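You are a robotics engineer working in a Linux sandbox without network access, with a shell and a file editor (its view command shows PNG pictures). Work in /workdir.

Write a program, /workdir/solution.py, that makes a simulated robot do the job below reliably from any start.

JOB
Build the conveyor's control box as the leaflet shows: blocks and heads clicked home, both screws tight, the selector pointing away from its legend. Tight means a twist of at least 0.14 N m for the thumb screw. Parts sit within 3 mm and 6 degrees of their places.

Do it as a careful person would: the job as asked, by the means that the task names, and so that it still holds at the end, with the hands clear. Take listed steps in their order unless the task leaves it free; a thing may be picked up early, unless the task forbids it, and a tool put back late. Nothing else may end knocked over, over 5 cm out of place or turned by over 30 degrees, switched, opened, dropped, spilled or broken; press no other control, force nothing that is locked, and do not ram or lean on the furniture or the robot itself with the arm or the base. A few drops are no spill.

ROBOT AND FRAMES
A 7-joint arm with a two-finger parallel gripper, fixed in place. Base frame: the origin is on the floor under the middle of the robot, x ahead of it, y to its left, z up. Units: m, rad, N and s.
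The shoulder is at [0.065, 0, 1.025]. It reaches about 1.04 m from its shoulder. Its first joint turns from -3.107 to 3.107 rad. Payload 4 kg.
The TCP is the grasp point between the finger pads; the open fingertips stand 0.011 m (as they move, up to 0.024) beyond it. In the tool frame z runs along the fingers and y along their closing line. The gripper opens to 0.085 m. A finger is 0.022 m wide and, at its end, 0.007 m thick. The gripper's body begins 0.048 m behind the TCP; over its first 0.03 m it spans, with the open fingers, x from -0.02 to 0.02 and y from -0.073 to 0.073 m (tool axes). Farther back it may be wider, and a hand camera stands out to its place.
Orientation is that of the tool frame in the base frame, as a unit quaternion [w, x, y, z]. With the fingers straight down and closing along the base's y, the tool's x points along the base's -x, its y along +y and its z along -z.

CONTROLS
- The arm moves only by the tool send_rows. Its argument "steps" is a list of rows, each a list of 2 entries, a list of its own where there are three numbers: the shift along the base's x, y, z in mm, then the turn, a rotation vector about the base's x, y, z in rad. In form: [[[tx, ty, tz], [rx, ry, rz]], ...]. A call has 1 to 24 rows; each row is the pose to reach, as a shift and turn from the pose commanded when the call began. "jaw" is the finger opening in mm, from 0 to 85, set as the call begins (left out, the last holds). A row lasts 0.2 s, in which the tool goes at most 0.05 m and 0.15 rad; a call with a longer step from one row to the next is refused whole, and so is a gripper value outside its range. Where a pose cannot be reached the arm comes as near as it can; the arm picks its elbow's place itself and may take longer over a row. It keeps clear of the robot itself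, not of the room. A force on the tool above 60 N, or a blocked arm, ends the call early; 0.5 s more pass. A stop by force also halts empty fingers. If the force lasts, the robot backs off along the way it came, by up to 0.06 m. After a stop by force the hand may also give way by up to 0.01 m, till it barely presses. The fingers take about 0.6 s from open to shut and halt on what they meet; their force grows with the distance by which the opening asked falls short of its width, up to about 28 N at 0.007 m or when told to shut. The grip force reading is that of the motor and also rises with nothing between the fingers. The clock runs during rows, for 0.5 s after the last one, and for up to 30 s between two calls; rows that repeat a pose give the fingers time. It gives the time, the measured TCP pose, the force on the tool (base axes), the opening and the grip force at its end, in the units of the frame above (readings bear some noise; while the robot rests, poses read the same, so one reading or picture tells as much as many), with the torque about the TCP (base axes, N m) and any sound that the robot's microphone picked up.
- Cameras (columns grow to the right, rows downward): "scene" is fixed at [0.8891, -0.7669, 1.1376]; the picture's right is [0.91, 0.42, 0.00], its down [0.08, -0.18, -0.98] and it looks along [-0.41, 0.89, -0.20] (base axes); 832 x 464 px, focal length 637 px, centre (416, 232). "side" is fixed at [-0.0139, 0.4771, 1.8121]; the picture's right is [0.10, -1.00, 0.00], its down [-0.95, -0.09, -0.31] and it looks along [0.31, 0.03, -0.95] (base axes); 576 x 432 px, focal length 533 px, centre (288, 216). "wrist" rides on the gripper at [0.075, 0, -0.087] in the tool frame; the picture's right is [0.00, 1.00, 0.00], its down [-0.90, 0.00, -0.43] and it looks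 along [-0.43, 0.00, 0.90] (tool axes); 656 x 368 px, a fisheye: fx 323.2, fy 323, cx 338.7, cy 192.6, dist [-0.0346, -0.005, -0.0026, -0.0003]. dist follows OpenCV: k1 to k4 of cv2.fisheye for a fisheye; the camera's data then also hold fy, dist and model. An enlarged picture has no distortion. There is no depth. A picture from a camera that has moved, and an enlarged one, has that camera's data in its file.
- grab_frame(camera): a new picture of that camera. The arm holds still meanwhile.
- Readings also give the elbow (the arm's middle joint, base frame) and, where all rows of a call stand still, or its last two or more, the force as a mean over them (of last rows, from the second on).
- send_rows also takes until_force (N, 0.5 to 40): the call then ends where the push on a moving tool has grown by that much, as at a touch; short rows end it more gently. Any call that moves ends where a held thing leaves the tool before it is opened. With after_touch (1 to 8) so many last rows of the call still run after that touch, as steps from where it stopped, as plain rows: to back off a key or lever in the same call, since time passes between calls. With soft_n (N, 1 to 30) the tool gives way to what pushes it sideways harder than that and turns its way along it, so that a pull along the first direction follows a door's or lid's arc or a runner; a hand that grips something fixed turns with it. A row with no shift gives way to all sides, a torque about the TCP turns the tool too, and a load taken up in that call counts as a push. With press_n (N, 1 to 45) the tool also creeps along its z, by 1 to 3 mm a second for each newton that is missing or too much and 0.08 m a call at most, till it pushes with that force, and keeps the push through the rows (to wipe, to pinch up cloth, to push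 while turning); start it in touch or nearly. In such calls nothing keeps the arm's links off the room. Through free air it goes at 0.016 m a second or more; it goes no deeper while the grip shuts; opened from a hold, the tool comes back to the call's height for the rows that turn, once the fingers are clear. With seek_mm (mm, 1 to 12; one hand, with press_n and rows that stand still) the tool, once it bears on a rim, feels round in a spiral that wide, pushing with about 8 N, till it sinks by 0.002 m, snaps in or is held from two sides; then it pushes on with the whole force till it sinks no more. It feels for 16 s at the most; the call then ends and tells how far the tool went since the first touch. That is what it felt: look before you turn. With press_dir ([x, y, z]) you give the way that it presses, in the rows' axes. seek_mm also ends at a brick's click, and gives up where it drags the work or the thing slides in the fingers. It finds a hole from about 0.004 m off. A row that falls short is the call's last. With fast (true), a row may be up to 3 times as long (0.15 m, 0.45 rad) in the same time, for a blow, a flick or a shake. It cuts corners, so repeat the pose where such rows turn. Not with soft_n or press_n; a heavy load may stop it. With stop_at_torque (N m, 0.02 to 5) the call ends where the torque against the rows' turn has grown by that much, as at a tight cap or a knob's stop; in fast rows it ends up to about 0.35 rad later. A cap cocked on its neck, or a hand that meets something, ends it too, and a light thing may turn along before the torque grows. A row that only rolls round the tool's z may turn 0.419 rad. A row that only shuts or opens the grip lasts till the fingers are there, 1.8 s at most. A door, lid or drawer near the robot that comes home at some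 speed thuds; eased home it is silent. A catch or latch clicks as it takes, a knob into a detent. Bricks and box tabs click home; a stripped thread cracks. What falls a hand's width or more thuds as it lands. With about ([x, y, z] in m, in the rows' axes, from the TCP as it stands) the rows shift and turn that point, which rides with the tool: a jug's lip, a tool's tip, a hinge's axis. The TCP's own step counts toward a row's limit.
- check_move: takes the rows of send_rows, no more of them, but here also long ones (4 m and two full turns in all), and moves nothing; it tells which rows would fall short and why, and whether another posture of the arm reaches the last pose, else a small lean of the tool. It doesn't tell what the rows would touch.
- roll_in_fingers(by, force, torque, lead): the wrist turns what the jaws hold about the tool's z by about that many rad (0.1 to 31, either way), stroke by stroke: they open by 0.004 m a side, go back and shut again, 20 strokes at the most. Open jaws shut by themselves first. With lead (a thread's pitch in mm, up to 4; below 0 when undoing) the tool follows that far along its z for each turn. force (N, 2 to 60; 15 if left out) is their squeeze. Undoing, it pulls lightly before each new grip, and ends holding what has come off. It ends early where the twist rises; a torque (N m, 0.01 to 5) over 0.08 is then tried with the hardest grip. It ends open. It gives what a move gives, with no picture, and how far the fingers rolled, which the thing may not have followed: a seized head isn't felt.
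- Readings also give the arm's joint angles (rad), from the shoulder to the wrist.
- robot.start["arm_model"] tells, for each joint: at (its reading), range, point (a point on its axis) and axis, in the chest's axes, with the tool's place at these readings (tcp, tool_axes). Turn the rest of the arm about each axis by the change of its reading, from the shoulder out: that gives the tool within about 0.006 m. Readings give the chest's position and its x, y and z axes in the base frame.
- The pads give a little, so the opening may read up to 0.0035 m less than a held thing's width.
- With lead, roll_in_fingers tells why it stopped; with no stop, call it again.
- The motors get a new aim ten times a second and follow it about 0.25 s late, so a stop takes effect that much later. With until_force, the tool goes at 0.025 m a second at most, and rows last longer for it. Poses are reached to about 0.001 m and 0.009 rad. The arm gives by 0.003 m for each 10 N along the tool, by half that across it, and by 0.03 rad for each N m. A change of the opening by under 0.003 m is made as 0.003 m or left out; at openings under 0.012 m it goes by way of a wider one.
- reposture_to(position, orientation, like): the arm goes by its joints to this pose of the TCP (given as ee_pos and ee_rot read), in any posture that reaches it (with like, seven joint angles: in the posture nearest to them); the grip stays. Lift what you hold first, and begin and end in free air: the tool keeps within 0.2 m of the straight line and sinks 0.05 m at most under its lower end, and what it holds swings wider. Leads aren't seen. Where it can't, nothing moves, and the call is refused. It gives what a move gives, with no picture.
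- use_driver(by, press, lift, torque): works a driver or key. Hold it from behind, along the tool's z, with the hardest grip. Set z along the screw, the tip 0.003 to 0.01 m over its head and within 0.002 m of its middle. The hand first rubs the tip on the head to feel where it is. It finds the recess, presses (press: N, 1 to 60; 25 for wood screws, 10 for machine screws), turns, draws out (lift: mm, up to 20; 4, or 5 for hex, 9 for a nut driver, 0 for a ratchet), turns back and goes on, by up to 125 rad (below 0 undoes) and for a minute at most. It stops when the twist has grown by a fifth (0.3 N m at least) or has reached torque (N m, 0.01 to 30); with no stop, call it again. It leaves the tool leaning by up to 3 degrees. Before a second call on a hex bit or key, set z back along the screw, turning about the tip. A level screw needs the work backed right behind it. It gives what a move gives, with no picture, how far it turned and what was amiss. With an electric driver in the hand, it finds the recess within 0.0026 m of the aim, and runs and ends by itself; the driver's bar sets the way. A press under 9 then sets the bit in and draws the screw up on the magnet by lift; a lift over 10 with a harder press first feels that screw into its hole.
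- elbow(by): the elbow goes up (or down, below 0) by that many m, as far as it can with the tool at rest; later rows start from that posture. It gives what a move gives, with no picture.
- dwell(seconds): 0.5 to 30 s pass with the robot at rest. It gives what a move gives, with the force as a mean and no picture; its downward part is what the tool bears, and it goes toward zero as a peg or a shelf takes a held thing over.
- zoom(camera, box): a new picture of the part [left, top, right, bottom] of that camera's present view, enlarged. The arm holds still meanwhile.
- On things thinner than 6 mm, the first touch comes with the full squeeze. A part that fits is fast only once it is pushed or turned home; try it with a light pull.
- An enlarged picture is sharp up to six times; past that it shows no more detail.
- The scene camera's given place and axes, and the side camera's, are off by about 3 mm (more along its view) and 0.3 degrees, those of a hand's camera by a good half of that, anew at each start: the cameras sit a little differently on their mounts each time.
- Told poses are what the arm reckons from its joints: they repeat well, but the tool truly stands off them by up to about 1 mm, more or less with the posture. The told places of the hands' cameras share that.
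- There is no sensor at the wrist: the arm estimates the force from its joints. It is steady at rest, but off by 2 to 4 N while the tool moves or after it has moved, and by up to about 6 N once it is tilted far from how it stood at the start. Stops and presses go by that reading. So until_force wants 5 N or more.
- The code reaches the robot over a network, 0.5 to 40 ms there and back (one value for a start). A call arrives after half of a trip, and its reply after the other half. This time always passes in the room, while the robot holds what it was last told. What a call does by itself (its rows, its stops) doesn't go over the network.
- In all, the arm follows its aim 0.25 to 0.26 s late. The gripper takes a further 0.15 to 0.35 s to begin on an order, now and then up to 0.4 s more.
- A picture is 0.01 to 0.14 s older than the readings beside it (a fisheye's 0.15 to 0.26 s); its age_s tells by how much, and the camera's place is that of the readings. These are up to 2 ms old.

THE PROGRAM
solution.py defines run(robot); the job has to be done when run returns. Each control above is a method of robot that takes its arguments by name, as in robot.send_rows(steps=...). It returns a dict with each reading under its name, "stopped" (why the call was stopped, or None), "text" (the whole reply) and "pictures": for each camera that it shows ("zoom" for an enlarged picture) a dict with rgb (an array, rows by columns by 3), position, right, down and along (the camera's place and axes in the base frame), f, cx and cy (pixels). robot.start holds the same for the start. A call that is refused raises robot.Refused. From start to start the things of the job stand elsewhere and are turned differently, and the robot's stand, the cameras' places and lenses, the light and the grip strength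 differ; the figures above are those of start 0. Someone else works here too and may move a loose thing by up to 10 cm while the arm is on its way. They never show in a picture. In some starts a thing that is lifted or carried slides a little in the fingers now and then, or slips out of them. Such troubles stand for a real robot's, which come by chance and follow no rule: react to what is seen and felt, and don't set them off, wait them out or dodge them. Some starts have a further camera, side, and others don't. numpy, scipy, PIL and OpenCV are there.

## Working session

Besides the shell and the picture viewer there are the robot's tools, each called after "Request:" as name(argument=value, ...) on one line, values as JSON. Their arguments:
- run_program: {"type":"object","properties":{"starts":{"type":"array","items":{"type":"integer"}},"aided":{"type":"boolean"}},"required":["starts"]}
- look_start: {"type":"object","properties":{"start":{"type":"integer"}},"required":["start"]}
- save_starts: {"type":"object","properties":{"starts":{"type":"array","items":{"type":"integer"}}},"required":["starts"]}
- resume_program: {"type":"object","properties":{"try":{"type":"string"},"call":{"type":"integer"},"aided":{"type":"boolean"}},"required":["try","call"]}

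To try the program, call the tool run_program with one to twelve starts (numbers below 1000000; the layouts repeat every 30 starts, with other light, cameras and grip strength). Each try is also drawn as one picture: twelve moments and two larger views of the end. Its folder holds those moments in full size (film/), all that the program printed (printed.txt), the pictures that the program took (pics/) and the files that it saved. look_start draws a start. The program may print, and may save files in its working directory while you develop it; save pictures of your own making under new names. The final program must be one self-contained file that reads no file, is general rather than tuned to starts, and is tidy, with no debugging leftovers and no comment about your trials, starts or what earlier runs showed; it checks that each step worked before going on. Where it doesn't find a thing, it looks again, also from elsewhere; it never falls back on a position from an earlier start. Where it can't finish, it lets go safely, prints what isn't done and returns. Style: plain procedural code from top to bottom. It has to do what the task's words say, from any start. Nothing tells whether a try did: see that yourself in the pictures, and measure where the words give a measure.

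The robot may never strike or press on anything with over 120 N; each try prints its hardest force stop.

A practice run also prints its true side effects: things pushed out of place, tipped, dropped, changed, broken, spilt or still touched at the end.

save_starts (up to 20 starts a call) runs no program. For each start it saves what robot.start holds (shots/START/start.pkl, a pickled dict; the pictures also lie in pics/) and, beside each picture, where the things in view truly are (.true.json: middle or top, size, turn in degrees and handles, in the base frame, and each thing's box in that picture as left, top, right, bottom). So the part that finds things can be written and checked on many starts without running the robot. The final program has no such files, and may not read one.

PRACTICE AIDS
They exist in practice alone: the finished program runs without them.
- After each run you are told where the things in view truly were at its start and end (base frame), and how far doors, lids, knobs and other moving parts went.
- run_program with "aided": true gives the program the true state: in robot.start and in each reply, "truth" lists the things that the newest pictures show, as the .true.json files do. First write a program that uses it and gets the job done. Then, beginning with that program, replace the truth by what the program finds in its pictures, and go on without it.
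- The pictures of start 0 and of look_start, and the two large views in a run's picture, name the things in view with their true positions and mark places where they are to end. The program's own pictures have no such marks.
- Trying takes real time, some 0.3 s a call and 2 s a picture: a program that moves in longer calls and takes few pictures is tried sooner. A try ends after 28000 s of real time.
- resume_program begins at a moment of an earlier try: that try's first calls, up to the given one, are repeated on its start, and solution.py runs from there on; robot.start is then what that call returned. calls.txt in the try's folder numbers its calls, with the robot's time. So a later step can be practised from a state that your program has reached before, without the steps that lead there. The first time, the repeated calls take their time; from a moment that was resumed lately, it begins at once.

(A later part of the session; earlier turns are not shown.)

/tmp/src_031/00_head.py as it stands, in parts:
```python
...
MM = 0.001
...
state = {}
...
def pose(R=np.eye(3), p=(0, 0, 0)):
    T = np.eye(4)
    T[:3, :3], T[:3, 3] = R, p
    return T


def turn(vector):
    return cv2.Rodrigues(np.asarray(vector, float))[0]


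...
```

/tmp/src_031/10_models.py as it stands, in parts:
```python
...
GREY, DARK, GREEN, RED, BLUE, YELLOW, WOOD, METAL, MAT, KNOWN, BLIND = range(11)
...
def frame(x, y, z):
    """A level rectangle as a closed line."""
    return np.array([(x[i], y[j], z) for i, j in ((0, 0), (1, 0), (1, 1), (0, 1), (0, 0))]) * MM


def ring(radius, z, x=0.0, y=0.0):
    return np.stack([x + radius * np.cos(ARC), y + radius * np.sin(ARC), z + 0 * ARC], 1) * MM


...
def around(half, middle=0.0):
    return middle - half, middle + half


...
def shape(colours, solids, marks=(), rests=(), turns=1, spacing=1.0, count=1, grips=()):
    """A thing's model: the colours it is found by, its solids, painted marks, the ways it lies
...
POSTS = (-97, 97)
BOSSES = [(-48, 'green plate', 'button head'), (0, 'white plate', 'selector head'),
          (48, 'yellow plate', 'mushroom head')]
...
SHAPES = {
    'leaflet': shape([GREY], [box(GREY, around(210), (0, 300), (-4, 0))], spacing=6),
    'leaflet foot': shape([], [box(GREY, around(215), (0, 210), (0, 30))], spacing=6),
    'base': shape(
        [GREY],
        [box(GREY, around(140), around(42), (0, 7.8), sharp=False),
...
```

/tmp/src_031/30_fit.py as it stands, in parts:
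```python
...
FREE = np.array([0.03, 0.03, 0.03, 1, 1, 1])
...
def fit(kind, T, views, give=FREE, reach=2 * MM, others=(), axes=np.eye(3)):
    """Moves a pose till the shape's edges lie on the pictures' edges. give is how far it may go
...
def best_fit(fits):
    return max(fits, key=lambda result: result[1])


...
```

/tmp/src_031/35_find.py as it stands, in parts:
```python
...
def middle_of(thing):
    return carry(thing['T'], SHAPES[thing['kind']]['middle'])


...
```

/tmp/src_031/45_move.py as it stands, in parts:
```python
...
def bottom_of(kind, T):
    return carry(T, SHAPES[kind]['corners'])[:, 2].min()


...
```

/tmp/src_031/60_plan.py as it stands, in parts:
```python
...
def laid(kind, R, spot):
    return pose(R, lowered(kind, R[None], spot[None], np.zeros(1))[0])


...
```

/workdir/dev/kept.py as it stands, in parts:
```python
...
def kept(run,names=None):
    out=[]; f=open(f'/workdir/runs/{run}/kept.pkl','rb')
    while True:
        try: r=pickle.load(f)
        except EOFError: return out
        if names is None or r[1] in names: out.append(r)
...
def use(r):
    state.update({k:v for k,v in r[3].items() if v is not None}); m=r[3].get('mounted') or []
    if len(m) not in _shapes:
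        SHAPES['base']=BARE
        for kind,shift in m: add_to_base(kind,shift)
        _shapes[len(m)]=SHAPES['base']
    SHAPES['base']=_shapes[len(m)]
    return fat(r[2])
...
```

```bash
cd /workdir; for d in runs/031_*; do echo $d $(grep -c snap $d/trace.txt) $(grep -c "pop" $d/trace.txt); done; sed -n '/step 7 /,$p' runs/031_start120/log.txt | cut -c1-220 | head -120; cat dev/kept.py
```

```text
runs/031_start120 7 0
runs/031_start121 10 0
runs/031_start122 10 0
runs/031_start123 10 0
runs/031_start124 10 0
runs/031_start125 10 0
runs/031_start127 10 0
runs/031_start128 10 0
runs/031_start129 10 0
runs/031_start130 10 0
runs/031_start131 10 0
runs/031_start139 10 0
231 ==== step 7 cover real 1114 s cpu 152 s clock 470.4
235 identify cover [647.9 281.9 740. ] yaw -44.9 tilt 0.0 0.77
235 seated? [ 193.2 -401.4  -12. ] yaw -86.1 tilt 0.0 rise -12.0 -12.0
235 plan 0.08 width 60/74 lean 0.0 roll -1.23 False
237 before grip [ 0.41 -0.    0.  ] 0.76
240 gripped 60.0 37.7 [-2.4, 0.0, 0.2] [-0.11  0.27  0.02]
242    > [] stopped in row 11: the held thing left the tool; the commanded pose is now the measured on
242 MISHAP stopped in row 11: the held thing left the tool; the commanded pose is now the measured one
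251 identify base [237.8 456.2 739.9] yaw 41.3 tilt 0.0 0.71
255 identify cover [490.8 334.2 742. ] yaw -6.7 tilt 0.0 0.04
255 find: not there cover
259 identify base [237.7 456.2 739.9] yaw 41.3 tilt 0.0 0.73
281 survey [('leaflet', '[496.  646.2 746.3] yaw -47.2 tilt 60.0', 63956), ('cover', '[567.7 344.  742.4] yaw -19.2 tilt 0.0', 14254), ('drilled rack', '[569.9 189.6 739.7] yaw 135.3 tilt 0.0', 9462), ('slotted rack', '[
285 identify cover [568.3 344.7 745.9] yaw -19.1 tilt 0.0 0.27
285 find: not there cover
289 identify base [237.9 456.5 739.9] yaw 41.3 tilt 0.0 0.78
311 survey [('leaflet', '[496.1 646.3 746.1] yaw -47.2 tilt 60.0', 66504), ('cover', '[567.8 344.2 743.1] yaw -19.1 tilt 0.0', 13429), ('drilled rack', '[569.9 190.  740.3] yaw 135.3 tilt 0.0', 11228), ('slotted rack', '
314 elbow [ 0.92  0.84  0.75  1.06 -0.52  1.37  1.71] [0.257, 0.2479, 1.3019]
316 identify cover [568.2 344.9 746. ] yaw -19.1 tilt 0.0 0.28
316 find: not there cover
316 MISHAP no cover is to be seen
321 identify base [237.8 456.4 739.6] yaw 41.3 tilt 0.0 0.78
325 identify base [237.9 456.5 739.9] yaw 41.4 tilt 0.0 0.73
347 survey [('leaflet', '[496.5 646.4 745.3] yaw -47.2 tilt 60.0', 53783), ('cover', '[567.4 344.  741.8] yaw -19.0 tilt 0.0', 15253), ('drilled rack', '[569.8 189.9 740.5] yaw -44.8 tilt 0.0', 10849), ('slotted rack', '
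350 elbow [ 0.87  0.81  0.61  1.06 -0.41  1.34  1.65] [0.263, 0.231, 1.312]
352 identify cover [568.  344.3 745.8] yaw -19.0 tilt 0.7 0.27
352 find: not there cover
356 identify base [237.8 456.4 739.5] yaw 41.4 tilt 0.0 0.74
378 survey [('leaflet', '[496.4 646.4 745.6] yaw -47.2 tilt 60.0', 72159), ('cover', '[567.4 344.4 742. ] yaw -19.2 tilt 0.0', 15492), ('drilled rack', '[569.6 189.9 740.5] yaw -44.8 tilt 0.0', 8918), ('slotted rack', '[
381 elbow [ 1.11  0.91  0.8   1.   -0.33  1.37  1.51] [0.2141, 0.2981, 1.279]
383 identify cover [568.4 344.7 745.8] yaw -19.1 tilt 0.0 0.25
383 find: not there cover
383 MISHAP no cover is to be seen
388 identify base [237.7 456.2 739.9] yaw 41.3 tilt 0.0 0.76
410 survey [('leaflet', '[496.4 646.6 745.5] yaw -47.3 tilt 60.0', 49423), ('cover', '[567.7 344.8 741. ] yaw -19.2 tilt 0.0', 14780), ('drilled rack', '[569.7 189.8 740.2] yaw -44.8 tilt 0.0', 12015), ('slotted rack', '
413 elbow [ 0.93  0.62  0.68  1.51 -0.59  0.95  1.95] [0.213, 0.1931, 1.3659]
415 identify cover [568.3 344.5 746. ] yaw -19.1 tilt 0.0 0.28
415 find: not there cover
419 identify base [237.9 456.3 739.8] yaw 41.3 tilt 0.0 0.79
441 survey [('leaflet', '[496.2 646.2 745.9] yaw -47.2 tilt 60.0', 63609), ('cover', '[567.7 344.2 742.6] yaw -19.1 tilt 0.0', 14286), ('drilled rack', '[569.8 190.  740.2] yaw -44.7 tilt 0.0', 11162), ('slotted rack', '
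446 identify cover [567.7 343.4 745.6] yaw -19.1 tilt 1.5 0.27
446 find: not there cover
450 identify base [238.  456.3 739.8] yaw 41.3 tilt 0.0 0.72
472 survey [('leaflet', '[496.4 646.4 745.5] yaw -47.2 tilt 60.0', 60791), ('cover', '[567.7 344.2 743.1] yaw -19.2 tilt 0.0', 14374), ('drilled rack', '[570.  190.  740.4] yaw 135.2 tilt 0.0', 10647), ('slotted rack', '
476 identify cover [568.7 344.3 744.6] yaw -19.1 tilt 1.0 0.28
476 find: not there cover
476 MISHAP no cover is to be seen
482 identify base [238.  456.3 739.9] yaw 41.3 tilt 0.0 0.79
486 identify base [238.1 456.3 739.9] yaw 41.3 tilt 0.0 0.73
508 survey [('leaflet', '[496.  646.2 746.1] yaw -47.2 tilt 60.0', 54193), ('cover', '[567.5 344.2 742.1] yaw -19.0 tilt 0.0', 12568), ('drilled rack', '[569.9 189.9 740.4] yaw 135.2 tilt 0.0', 9882), ('slotted rack', '[
511 elbow [ 0.89  0.82  0.66  1.05 -0.45  1.36  1.67] [0.2619, 0.2369, 1.3082]
513 identify cover [568.3 344.7 746.2] yaw -19.1 tilt 0.0 0.28
513 find: not there cover
517 identify base [238.  456.5 739.5] yaw 41.3 tilt 0.0 0.73
539 survey [('leaflet', '[496.3 646.1 745.6] yaw -47.3 tilt 60.0', 66405), ('cover', '[567.4 344.  742.9] yaw -19.1 tilt 0.0', 12408), ('drilled rack', '[569.7 189.7 740.7] yaw -44.8 tilt 0.0', 10955), ('slotted rack', '
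542 elbow [ 1.06  0.87  0.64  1.   -0.2   1.35  1.44] [0.2251, 0.28, 1.292]
544 identify cover [568.9 344.3 746.2] yaw -19.5 tilt 0.9 0.26
544    searched 2 cover [568.9 344.3 746.2] yaw -19.5 tilt 0.9 0.26 18316
544 find: not there cover
544 MISHAP no cover is to be seen
550 identify base [237.8 456.3 739.9] yaw 41.3 tilt 0.0 0.74
572 survey [('leaflet', '[496.5 646.5 745.6] yaw -47.2 tilt 60.0', 57786), ('cover', '[567.5 344.1 741.8] yaw -18.9 tilt 0.0', 14868), ('drilled rack', '[570.  189.9 740.1] yaw -44.8 tilt 0.0', 10456), ('slotted rack', '
575 elbow [ 0.87  0.81  0.62  1.05 -0.43  1.35  1.66] [0.2631, 0.2331, 1.3099]
577 identify cover [568.1 344.4 745.9] yaw -19.1 tilt 0.6 0.27
577 find: not there cover
581 identify base [237.9 456.3 739.7] yaw 41.3 tilt 0.0 0.75
603 survey [('leaflet', '[496.1 646.2 746.1] yaw -47.2 tilt 60.0', 62659), ('cover', '[567.9 344.1 743. ] yaw -19.1 tilt 0.0', 14468), ('drilled rack', '[570.  189.9 740.5] yaw 135.2 tilt 0.0', 10411), ('slotted rack', '
604 elbow [ 0.92  0.61  0.66  1.51 -0.57  0.95  1.94] [0.2151, 0.1899, 1.3669]
608 identify cover [576.8 337.1 744.2] yaw -19.2 tilt 4.8 0.25
608 find: not there cover
612 identify base [237.5 456.1 739.7] yaw 41.4 tilt 0.1 0.69
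635 survey [('leaflet', '[496.1 646.3 746. ] yaw -47.2 tilt 60.0', 68242), ('cover', '[567.8 344.1 742.1] yaw -19.1 tilt 0.0', 15043), ('drilled rack', '[570.  189.8 740.2] yaw 135.2 tilt 0.0', 11286), ('slotted rack', '
638 elbow [ 0.86  0.93  0.78  0.87 -0.59  1.55  0.3 ] [0.288, 0.252, 1.2729]
640 identify cover [567.  340.8 745.7] yaw -19.1 tilt 4.6 0.28
640 find: not there cover
640 MISHAP no cover is to be seen
645 identify base [237.7 456.2 739.5] yaw 41.3 tilt 0.1 0.75
650 identify base [237.6 456.4 739.9] yaw 41.3 tilt 0.0 0.79
666 elbow [ 0.78  0.34 -0.71  1.57  0.    1.14  0.92] [0.1611, 0.09, 1.4231]
674 survey [('leaflet', '[496.2 646.4 745.6] yaw -47.2 tilt 60.0', 53117), ('cover', '[567.7 344.1 742.5] yaw -19.1 tilt 0.0', 13105), ('drilled rack', '[569.8 189.9 740.3] yaw 135.3 tilt 0.0', 8872), ('slotted rack', '[
677 elbow [ 1.37  0.53  0.79  1.91 -0.24  0.39  0.04] [0.1101, 0.2098, 1.3861]
679 identify cover [566.4 340.3 745.1] yaw -19.2 tilt 5.1 0.28
679 find: not there cover
684 identify base [237.6 456.4 739.7] yaw 41.3 tilt 0.1 0.73
706 survey [('leaflet', '[496.5 646.3 745.7] yaw -47.2 tilt 60.0', 47539), ('cover', '[567.6 343.8 742.3] yaw -19.0 tilt 0.0', 14382), ('drilled rack', '[569.9 189.7 740.1] yaw 135.2 tilt 0.0', 11501), ('slotted rack', '
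710 identify cover [568.3 344.7 745.9] yaw -19.1 tilt 0.0 0.28
710 find: not there cover
710 MISHAP no cover is to be seen
715 identify base [238.  456.4 739.9] yaw 41.3 tilt 0.0 0.77
719 identify base [237.9 456.6 739.6] yaw 41.3 tilt 0.0 0.75
738 elbow [ 0.44  0.28  0.61  1.57 -0.31  1.57  2.56] [0.1699, 0.0448, 1.4281]
742 survey [('leaflet', '[496.5 646.4 745.8] yaw -47.2 tilt 60.0', 61500), ('cover', '[567.8 344.2 742.6] yaw -19.1 tilt 0.0', 13924), ('drilled rack', '[570.  189.8 740.5] yaw -44.8 tilt 0.0', 9326), ('slotted rack', '[
743 elbow [ 0.92  0.84  0.73  1.06 -0.51  1.37  1.71] [0.2582, 0.2449, 1.3039]
746 elbow [1.49 0.55 0.81 2.01 0.07 0.23 1.32] [0.087, 0.2231, 1.3809]
748 identify cover [567.6 343.6 745.9] yaw -19.1 tilt 1.5 0.28
748    searched 2 cover [599.1 337.2 892.9] yaw 160.1 tilt 8.8 0.55 3260
753 identify cover [593.3 341.8 893.5] yaw 159.4 tilt 9.6 0.08
753 find: not there cover
758 identify base [237.9 456.4 739.8] yaw 41.3 tilt 0.0 0.78
780 survey [('leaflet', '[496.4 646.5 745.6] yaw -47.2 tilt 60.0', 67427), ('cover', '[568.1 344.7 740.3] yaw -19.1 tilt 0.0', 15085), ('drilled rack', '[570.  189.9 740.4] yaw -44.8 tilt 0.0', 10239), ('slotted rack', '
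783 elbow [ 0.87  0.94  0.81  0.87 -0.61  1.56  0.3 ] [0.287, 0.256, 1.269]
785 identify cover [571.7 343.5 740.3] yaw -19.0 tilt 0.7 0.26
785 find: not there cover
785 MISHAP no cover is to be seen
785 ==== step 7 end real 4291 s cpu 1525 s clock 2494.6
exec(open('/workdir/dev/rect.py').read())
import pickle,time
def note(*a): print(*a)
def keep(*a): pass
BARE=SHAPES['base']
def fat(x):
    if isinstance(x,dict): return {k:(cv2.imdecode(v,1) if k=='rgb' else fat(v)) for k,v in x.items()}
    if isinstance(x,list): return [fat(v) for v in x]
    return x
def kept(run,names=None):
    out=[]; f=open(f'/workdir/runs/{run}/kept.pkl','rb')
    while True:
        try: r=pickle.load(f)
        except EOFError: return out
        if names is None or r[1] in names: out.append(r)
_shapes={}
def use(r):
    state.update({k:v for k,v in r[3].items() if v is not None}); m=r[3].get('mounted') or []
    if len(m) not in _shapes:
        SHAPES['base']=BARE
        for kind,shift in m: add_to_base(kind,shift)
        _shapes[len(m)]=SHAPES['base']
    SHAPES['base']=_shapes[len(m)]
    return fat(r[2])
def at(run,n,name=None): return use([r for r in kept(run) if r[0]==n and name in (None,r[1])][0])
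def draw(view,items,screens=(),s=1):
    im=cv2.resize(view['rgb'][:,:,::-1],None,fx=s,fy=s).copy()
    for (kind,T),col in zip(items,[(0,255,255),(255,0,255),(255,255,0)]*9):
        P,_=visible_edges(kind,T,view,screens)
        for u,v in (project(view,P)+.5)*s-.5: cv2.circle(im,(int(u*8),int(v*8)),7,col,-1,cv2.LINE_AA,3)
    return im
```

View /workdir/runs/031_start120/film.png

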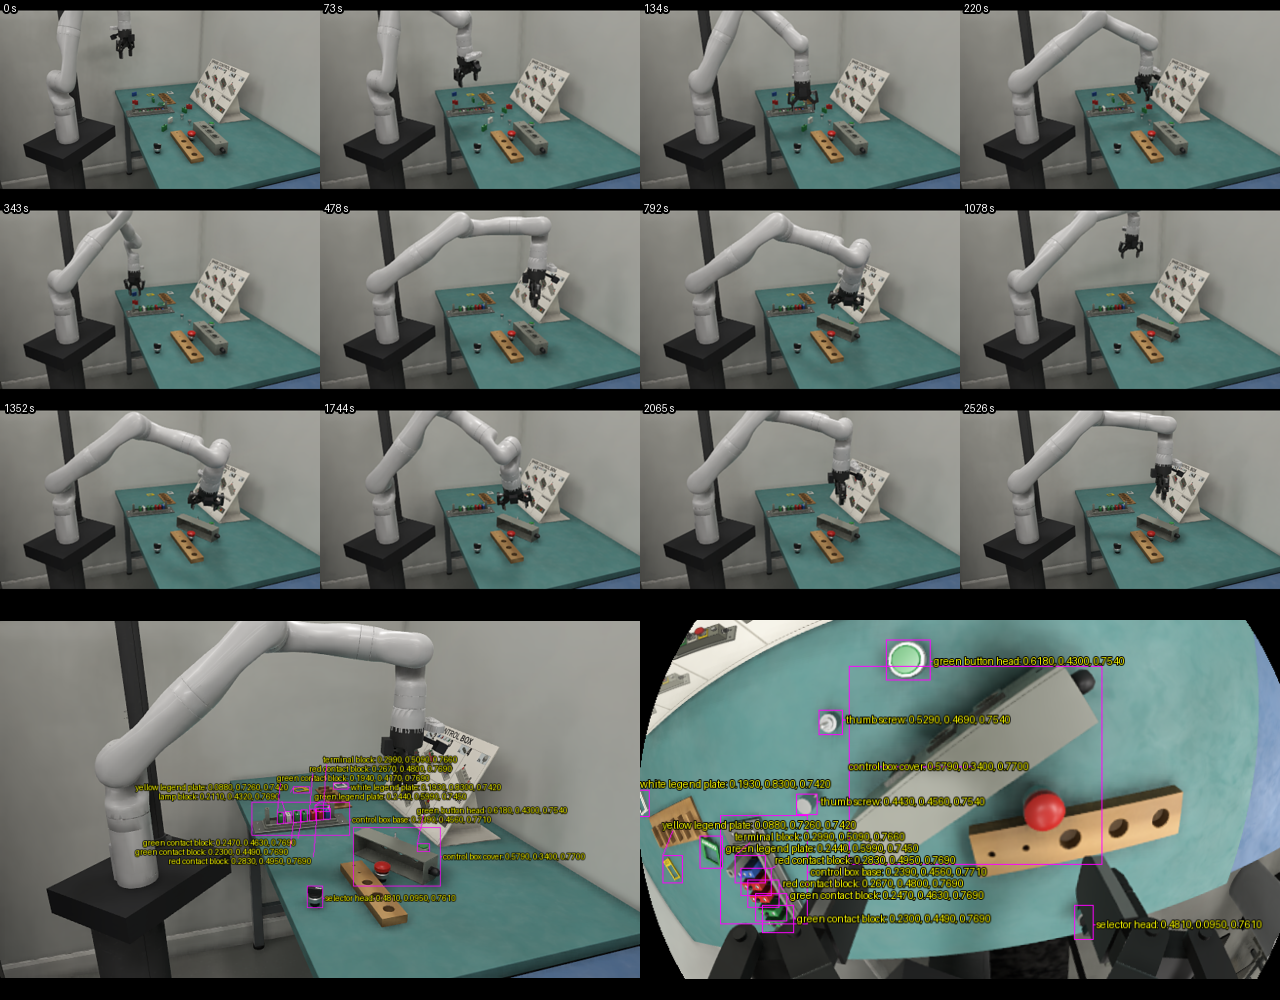

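```bash
cd /workdir; ls runs/031_start122 runs/031_start122/film; sed -n '/step 2 /,/step 6 /p' runs/031_start122/log.txt | cut -c1-200; grep -n -i -E "heard" runs/031_start122/trace.txt | cut -c1-260
```

```text
runs/031_start122:
calls.txt
checkpoints.pkl
film
film.png
kept.pkl
log.txt
pics
printed.txt
solution.py
trace.txt

runs/031_start122/film:
00_0s.png
01_18s.png
02_85s.png
03_137s.png
04_198s.png
05_249s.png
06_349s.png
07_439s.png
08_614s.png
09_786s.png
10_1068s.png
11_1135s.png
93 ==== step 2 green block real 640 s cpu 81 s clock 202.8
97 identify green block [305.  152.9 740.5] yaw -154.9 tilt 0.0 0.84
97 seated? [ -89.1 -154.1  -12. ] yaw -64.0 tilt 0.0 rise -12.0 -12.0
97 plan 0.18 width 36/50 lean 0.0 roll -0.12 False
99 before grip [ 0.17  0.14 -0.  ] 0.87
105 gripped 36.1 40.5 [1.5, -0.3, -0.6] [ 0.22 -0.24 -0.36]
108 in hand [ 0.4 -0.8  0. ] [-0.  -0.4  0. ] 0.76 0.76
108 base [0.31 0.23] -0.06 0.83 2
110 touch [-0.14 -0.11  1.06] [0.5, 0.0, -1.1]
111 pressed {} [-0.04 -0.11 -0.14] [-3.4, -0.6, 24.8] 1
115 ==== step 3 green block real 696 s cpu 85 s clock 240.0
116 elbow [-0.22  0.87 -0.6   1.63 -0.11  0.94  1.87] [0.3692, -0.0741, 1.3]
120 identify green block [426.6 276.  740.6] yaw 164.7 tilt 0.0 0.89
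120 seated? [-236.4  -34.7  -11.9] yaw -104.4 tilt 0.0 rise -11.9 -11.9
120 plan 0.2 width 36/50 lean 0.0 roll -0.91 False
121 elbow [ 1.14  0.74  0.78  1.8  -0.66  0.88 -0.31] [0.1871, 0.2569, 1.3329]
123 before grip [ 0.37  0.05 -0.  ] 0.84
132 gripped 36.1 41.2 [-0.7, 1.6, -3.1] [ 0.29 -0.01 -0.1 ]
136 in hand [ 0.6 -0.8  0. ] [ 0.  -0.4  0. ] 0.79 0.79
136 base [-0.11  0.06] -0.01 0.83 2
141 touch [ 0.22 -0.08  1.1 ] [-2.6, 0.2, -0.9]
142 pressed {} [-0.08 -0.18 -0.2 ] [-5.2, -1.6, 25.3] 1
146 ==== step 4 red block real 766 s cpu 90 s clock 291.0
147 elbow [ 0.03  0.83 -0.6   1.73 -0.13  0.9   1.92] [0.367, 0.003, 1.3119]
151 identify red block [309.8 346.1 740.8] yaw -16.9 tilt 0.0 0.88
151 seated? [-330.5 -152.7  -11.6] yaw 74.0 tilt 0.0 rise -11.6 -11.6
151 plan 0.23 width 36/50 lean 0.0 roll -1.24 False
153 elbow [ 1.51  0.71  0.86  1.92 -0.71  0.85 -0.56] [0.084, 0.2768, 1.3411]
155 before grip [ 0.79  0.14 -0.  ] 0.9
162 gripped 36.1 40.3 [0.4, 1.3, -1.0] [ 0.41  0.32 -0.52]
166 in hand [ 0.6 -0.9  0. ] [-0.  -0.3  0. ] 0.83 0.83
166 base [-0.1  -0.07] -0.01 0.81 2
169 touch [-0.1  -0.27  0.82] [-0.3, 1.5, -1.0]
170 pressed {} [-0.1  -0.27 -0.28] [-4.0, -1.5, 23.4] 1
174 ==== step 5 red block real 833 s cpu 95 s clock 339.9
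175 elbow [-0.01  0.97 -0.76  1.5   0.07  0.99  1.7 ] [0.405, -0.0089, 1.2651]
179 identify red block [377.8 382.1 740.5] yaw -123.2 tilt 0.0 0.86
179 seated? [-389.4  -85.3  -12. ] yaw -32.3 tilt 0.0 rise -12.0 -12.0
179 plan 0.2 width 36/50 lean 0.0 roll 0.11 False
181 before grip [ 0.14 -0.05 -0.  ] 0.9
184 gripped 36.1 40.3 [0.2, -2.3, -1.3] [ 0.16 -0.3   0.1 ]
187 elbow [ 0.6   0.74  0.94  2.02 -0.83  0.82 -0.76] [0.3008, 0.1561, 1.3332]
189 in hand [0.2 0.5 0. ] [-0.  -1.3  0. ] 0.8 0.8
189 base [0.34 0.33] 0.14 0.68 2
192 touch [0.17 0.68 1.31] [-0.2, 0.6, 1.4]
193 pressed {} [-0.23  0.38  0.01] [-1.7, -0.4, 23.1] 1
197 ==== step 6 terminal block real 896 s cpu 101 s clock 383.5
65:65 send_rows 8 {'press_dir': [-0.14306129944111995, -0.039221863517282504, -0.9889363528682975], 'press_n': 24} [0.4595, 0.1091, 0.7873] [-2.1, -2.7, 24.8] 0.0361 [0.234, 0.635, -0.04, 1.955, 0.044, 0.553, 1.258] ['heard: snap'] None
89:89 send_rows 8 {'press_dir': [-0.1449014541758876, -0.03175623644677175, -0.9889363528682975], 'press_n': 24} [0.4588, 0.0876, 0.7873] [-2.2, -1.8, 24.5] 0.0361 [0.202, 0.628, -0.044, 1.97, 0.099, 0.55, 1.229] ['heard: snap'] None
111:111 send_rows 8 {'press_dir': [-0.14665525765448517, -0.022296308614806325, -0.9889363528682975], 'press_n': 24} [0.4587, 0.0606, 0.7872] [-3.4, -0.6, 24.8] 0.0361 [0.059, 0.625, -0.117, 1.99, 0.12, 0.531, 1.299] ['heard: snap'] None
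142:142 send_rows 8 {'press_dir': [-0.14764619676168936, -0.01433494183310933, -0.9889363528682975], 'press_n': 24} [0.4583, 0.0386, 0.7874] [-5.2, -1.6, 25.3] 0.0361 [0.052, 0.616, -0.056, 2.002, 0.065, 0.524, 1.403] ['heard: snap'] None
170:170 send_rows 8 {'press_dir': [-0.14826498900308283, -0.004731068744570732, -0.9889363528682975], 'press_n': 24} [0.458, 0.0127, 0.7869] [-4.0, -1.5, 23.4] 0.0361 [-0.14, 0.632, -0.234, 2.002, 0.269, 0.536, 1.272] ['heard: snap'] None
193:193 send_rows 8 {'press_dir': [-0.14831410851584526, 0.0027955662575241, -0.9889363528682975], 'press_n': 24} [0.4575, -0.0078, 0.7878] [-1.7, -0.4, 23.1] 0.0361 [0.164, 0.614, 0.239, 2.021, -0.23, 0.529, -1.356] ['heard: snap'] None
213:213 send_rows 8 {'press_dir': [-0.14793128454276114, 0.011010223843263089, -0.9889363528682975], 'press_n': 24} [0.4574, -0.0293, 0.7876] [-2.0, 0.9, 25.6] 0.0361 [0.122, 0.62, 0.272, 2.014, -0.293, 0.545, -1.23] ['heard: snap'] None
485:485 send_rows 8 {'press_dir': [-0.14407380518990998, -0.0353217869543713, -0.9889363528682975], 'press_n': 24} [0.4581, 0.0978, 0.8357] [-0.7, 0.6, 23.0] 0.0323 [-0.01, 0.555, -0.351, 1.932, 0.29, 0.693, -0.536] ['heard: snap'] None
508:508 send_rows 8 {'press_dir': [-0.14720686516858425, -0.018303792579364278, -0.9889363528682975], 'press_n': 24} [0.4577, 0.0496, 0.8364] [0.8, 1.1, 22.4] 0.0328 [0.138, 0.506, 0.024, 1.967, -0.017, 0.66, -1.689] ['heard: snap'] None
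531:531 send_rows 8 {'press_dir': [-0.148339538877277, -0.0005207506379844226, -0.9889363528682975], 'press_n': 24} [0.4581, 0.0017, 0.8512] [-3.3, -1.8, 25.0] 0.0381 [-0.276, 0.555, -0.396, 1.873, 0.271, 0.838, -0.281] ['heard: snap'] None
```

```bash
cd /workdir; cat dev/plates_test.py; sed -n '/^def identify/,/^def refit_rack/p' src/50_look.py; sed -n '/^def grasp_options/,/^def can_take/p' src/60_plan.py; cat dev/rect.py | head -20
```

```text
_jaw = set_jaw
def set_jaw(opening):
    t = state.get('watch')
    if opening == 0 and t:
        view = close_up(middle_of(t) + CUBE * 0.02)
        note('just before shutting', round(fit('screw', t['T'], [view], UPRIGHT / 20, MM)[1], 2))
    _jaw(opening)
def test_one(thing):
    views = inspect(thing)
    kind = thing['kind']
    if not (is_propped(kind, thing['T']) or kind == 'screw'):
        return
    seat = np.array([s for k, s in STEPS if k == kind][0]) * MM
    way = plan(kind, thing['T'], seat, cloud_of(things_but(thing))) if kind != 'screw' else next(o for o in grasp_options(kind, thing['T']) if can_take(o, thing['T'], cloud_of(state['things'])))
    note('plan', round(way['cost'], 2), 'width %.0f/%.0f' % (way['width'] * 1000, way['opening'] * 1000), 'place' in way and desc(way['place']))
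    state['watch'] = thing if kind == 'screw' else None
    grip(thing, way, views)
    if kind == 'screw':
        state['things'].append(let_go()); return
    go_up(0.02)
    set_down(way['place'])
    inspect(state['things'][-1])
    note('RESULT', desc(state['things'][-1]['T']))
def run(robot):
    lens = view_of(robot.start['pictures']['wrist'])
    state.update(robot=robot, reading=robot.start, aim=None, snaps=0, pops=0, held=None, lens=lens,
                 z=0.74, table=None, base={}, things=[], calibrated=False, mount_error=np.eye(4),
                 left={kind: SHAPES[kind]['count'] for kind, _ in STEPS})
    state['mount'] = inverse(tool()) @ lens['told']
    persist(get_ready)
    rack = [t for t in state['things'] if t['kind'] == 'slotted rack'][0]
    todo = [t for t in state['things'] if not t.get('doubtful') and (t['kind'] == 'screw' or t['kind'].endswith('plate') and thing_room(t['kind'], t['T'], cloud_of([rack])) < 0.01)]
    for thing in todo:
        note('#####', thing['kind'])
        try:
            test_one(thing)
        except Mishap as m:
            note('MISHAP', m); print(m); free_hand()
def identify(thing, views):
    """What the pictures show at a thing's place: the thing itself, refined, or a better guess."""
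    kind, spot, others = thing['kind'], middle_of(thing), things_but(thing)
    screens = screens_of(large_ones(others), spot)
    charts = [chart_of(view) for view in views]

    def judged(guess):
        result = best_variant(guess, views, charts, screens)
        score = colour_score(result['kind'], result['T'], charts)
        return dict(result, score=score, share=result['share'] * (score > 100 or is_large(kind)))
    results = [judged(thing)]
    note('identify', kind, desc(results[0]['T']), round(results[0]['share'], 2))  #dev
    if results[0]['share'] < SURE and not is_large(kind):
        rest = [chart_of(view) for view in views]
        for other in others:
            explain(rest, other['kind'], other['T'])
        results += map(judged, guesses_at(spot, rest))
    if kind != 'base' and max(result['share'] for result in results) < GOOD:
        more = map(judged, second_guesses(thing, views, screens))
        results += [result for result in more if result['share'] > 0.5]
    most = max(1, max(result['score'] for result in results))
    best = max(results, key=lambda result: result['share'] ** 2 * (most + result['score']))
    if len(results) > 1: note('   searched', len(results), best['kind'], desc(best['T']), round(float(best['share']), 2), int(best['score']))  #dev
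    if kind == 'cover':
        turned = flipped(best['T'])
        if gland_score(turned, views) > gland_score(best['T'], views) + 8:
            best['T'] = turned
    return best


def refit_rack(thing, views):
def grasp_options(kind, T):
    """The grasps on a thing that the arm can reach and that clear the table, cheapest first.
    Only a propped plate may also be taken by one of its bars, with a finger in its hole."""
    options, bottom, propped = [], bottom_of(kind, T), is_propped(kind, T)
    floor = bottom if abs(bottom - state['z']) < 2 * MM else state['z']
    sinks = np.array([0, 2, 4.5] if propped else [0]) * MM
    grips = SHAPES[kind]['grips'][:2 if kind.endswith('plate') and not propped else None]
    for rank, (at, line, width) in enumerate(grips):
        dislike = 0.6 * rank * (len(grips) == 2) + 2 * state['vary'] * DICE.uniform()
        tips = np.c_[CUBE[:4, 1:] * (0.011, width / 2 + 0.007), np.full(4, tip_depth(width))]
        for R, sink in product(tool_frames(T, line), sinks):
            G = pose(R, carry(T, at)) @ pose(p=Z * (5 * MM - tip_depth(width)))
            lowest = carry(inverse(T) @ G, tips)[:, 2].min()
            G = shifted(G, T[:3, 2] * (max(0, 0.5 * MM - lowest) - sink))
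            G = shifted(G, Z * max(0, floor + 0.5 * MM - hand_bottom(G, width)))
            if not (reachable(G) and reachable(G @ pose(p=-Z * APPROACH))):
                continue
            for lift in np.array([0, 1, 3, 6]) * MM:
                H = inverse(shifted(G, Z * lift)) @ T
                area = pad_area(kind, H, width)
                if area > 5:
                    cost = dislike + lean_cost(G) + roll_cost(G) + 20 / area + 50 * lift
                    cost += 400 * carry(inverse(H), tips)[:, 2].mean() * propped
                    options += [dict(cost=cost + extra, H=H, width=width, opening=width + spare,
                                     at=at, line=T[:3, :3].T @ R[:, 1], margin=margin,
                                     cramped=propped)
                                for extra, spare, margin in OPENINGS]
    return sorted(options, key=lambda option: option['cost'])


def can_take(option, T, cloud):
import json,sys
def loadsrc():
    import glob
    return ''.join(open(f).read() for f in sorted(glob.glob('/workdir/src/*.py')))
exec(loadsrc())
np.set_printoptions(precision=3,suppress=True,linewidth=200)
state['z']=0.74
def loadview(run,n,kind='zoom'):
    c=json.load(open(f'/workdir/runs/{run}/pics/{n:03d}_{kind}.json')); c['rgb']=cv2.imread(f'/workdir/runs/{run}/pics/{n:03d}_{kind}.png')[:,:,::-1].copy()
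    return view_of(c)
def rect(view,o,ex,ey,xr,yr,s=4,grid=10,gamma=1.0):
    xs=np.arange(xr[0],xr[1],1/s); ys=np.arange(yr[1],yr[0],-1/s)
    P=np.array(o)+xs[None,:,None]*MM*np.array(ex)+ys[:,None,None]*MM*np.array(ey)
    im=sample(view['rgb'],project(view,P))[:,:,::-1]
    im=(255*(im/255.)**gamma).astype(np.uint8).copy()
    ov=im.copy()
    for x in range(int(np.ceil(xr[0]/grid))*grid,int(xr[1]),grid):
        u=int((x-xr[0])*s); cv2.line(ov,(u,0),(u,im.shape[0]),(0,255,255),1)
    for y in range(int(np.ceil(yr[0]/grid))*grid,int(yr[1]),grid):
        v=int((yr[1]-y)*s); cv2.line(ov,(0,v),(im.shape[1],v),(0,255,255),1)
```

```bash
cd /workdir; export OPENBLAS_NUM_THREADS=1; cat > /tmp/v.py <<'EOF'
exec(open('/workdir/dev/kept.py').read())
rs=[r for r in kept('031_start120') if r[0]>250]
print([(r[0],r[1]) for r in rs][:30])
ims=[]
for r in rs:
    if r[0] in (285,352,640):
        d=use(r)
        print(r[0], r[1], type(d), len(d))
        views=[x for x in d if isinstance(x,list) and x and isinstance(x[0],dict) and 'rgb' in x[0]][0]
        ims.append(np.vstack([cv2.resize(v['rgb'][:,:,::-1],(480,480)) for v in views]))
cv2.imwrite('/tmp/cover_side.png',np.hstack(ims))
EOF
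python3 /tmp/v.py
```

```text
[(251, 'inspect'), (255, 'inspect'), (259, 'inspect'), (281, 'survey'), (285, 'inspect'), (289, 'inspect'), (311, 'survey'), (316, 'inspect'), (321, 'inspect'), (325, 'inspect'), (347, 'survey'), (352, 'inspect'), (356, 'inspect'), (378, 'survey'), (383, 'inspect'), (388, 'inspect'), (410, 'survey'), (415, 'inspect'), (419, 'inspect'), (441, 'survey'), (446, 'inspect'), (450, 'inspect'), (472, 'survey'), (476, 'inspect'), (482, 'inspect'), (486, 'inspect'), (508, 'survey'), (513, 'inspect'), (517, 'inspect'), (539, 'survey')]
285 inspect <class 'list'> 3
352 inspect <class 'list'> 3
640 inspect <class 'list'> 3
```

View /tmp/cover_side.png

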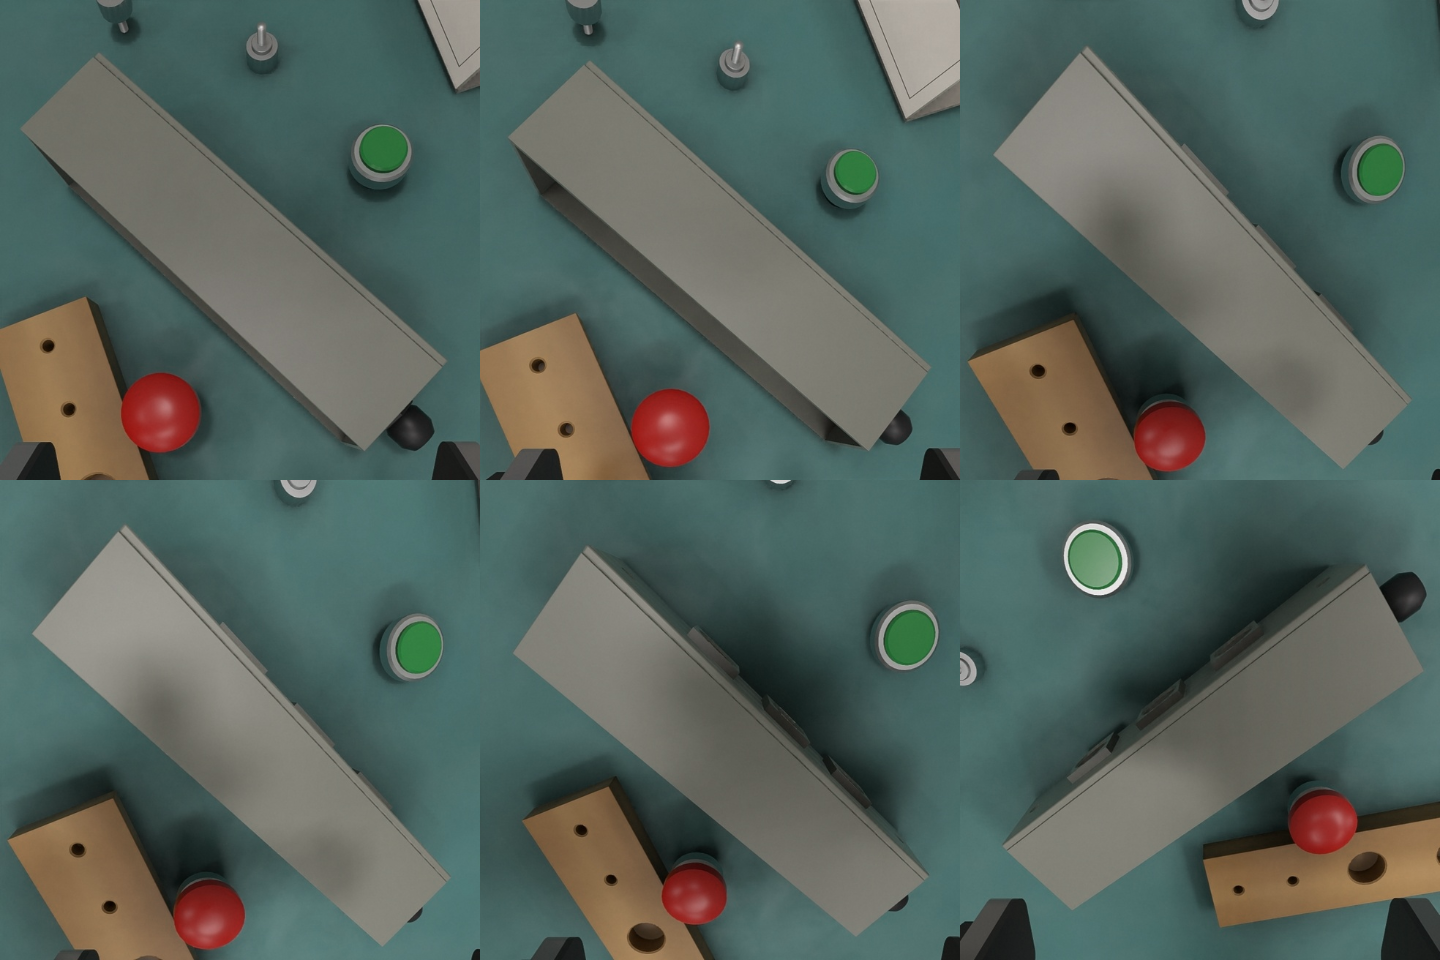

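```bash
cd /workdir; export OPENBLAS_NUM_THREADS=1; grep -n "keep('inspect'" src/*.py; cat > /tmp/v.py <<'EOF'
exec(open('/workdir/dev/kept.py').read())
rs=[r for r in kept('031_start120',['inspect']) if r[0]>230]
old=SHAPES['cover']
seam=shape([GREY], old['solids'], [ring(10.9, 58.3, x) for x, _, _ in BOSSES] + [ring(2.8, 53.9, x) for x in POSTS]+[frame(around(109.9),around(29.8),50.7)], spacing=2.5)
for r in rs:
    d=use(r)
    thing=[x for x in d if isinstance(x,dict)][0]
    if thing['kind']!='cover': continue
    views=[x for x in d if isinstance(x,list) and x and isinstance(x[0],dict) and 'rgb' in x[0]][0]
    out=[]
    for model in (old,seam):
        SHAPES['cover']=model
        T=thing['T']; yaw=np.arctan2(T[1,0],T[0,0])
        for k in range(4):
            S=laid('cover',turn(Z*yaw)@turn(X*k*np.pi/2),middle_of(thing))
            b=best_fit(fit('cover',S@pose(p=X*s*MM),views,FREE*(1,1,1,.1,.1,1),3*MM) for s in (0,-5,5))
            out.append('%.2f(%.0f)'%(b[1],(bottom_of('cover',b[0])-state['z'])*1000))
        out.append('|')
    print(r[0],' '.join(out))
    if r[0]>560: break
EOF
time python3 /tmp/v.py
```

```text
src/50_look.py:298:        keep('inspect', (views, thing, things_but(thing)))  #dev
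235 0.76(-1) 0.36(-7) 0.79(-5) 0.37(-6) | 0.68(-1) 0.30(-7) 0.69(-5) 0.31(-6) |
255 0.04(-2) 0.03(0) 0.04(0) 0.03(-1) | 0.04(1) 0.04(-0) 0.04(0) 0.03(-1) |
285 0.27(2) 0.68(-6) 0.58(1) 0.80(-2) | 0.31(2) 0.55(-6) 0.60(1) 0.80(-1) |
316 0.29(5) 0.62(-0) 0.55(1) 0.72(-0) | 0.32(5) 0.52(-0) 0.51(1) 0.75(-0) |
352 0.27(5) 0.46(-1) 0.50(1) 0.69(-1) | 0.27(5) 0.39(-1) 0.41(1) 0.71(-1) |
383 0.27(5) 0.54(-0) 0.51(1) 0.70(-0) | 0.28(5) 0.46(-0) 0.48(1) 0.73(-0) |
415 0.28(5) 0.68(-4) 0.59(1) 0.79(-1) | 0.32(5) 0.57(-4) 0.61(1) 0.80(-0) |
446 0.26(3) 0.36(-3) 0.52(1) 0.70(-0) | 0.26(4) 0.32(-3) 0.50(-0) 0.70(-0) |
476 0.28(3) 0.66(-6) 0.58(-1) 0.80(-2) | 0.31(3) 0.52(-6) 0.60(-1) 0.81(-1) |
513 0.29(6) 0.59(-0) 0.55(2) 0.72(-0) | 0.32(6) 0.50(-0) 0.51(1) 0.75(-0) |
544 0.26(4) 0.51(-1) 0.48(1) 0.60(-1) | 0.25(5) 0.43(-1) 0.45(1) 0.64(-1) |
577 0.27(5) 0.44(-1) 0.50(1) 0.69(-1) | 0.26(5) 0.39(-1) 0.41(1) 0.72(-1) |
real	1m2.744s
user	1m2.286s
sys	0m0.408s
```

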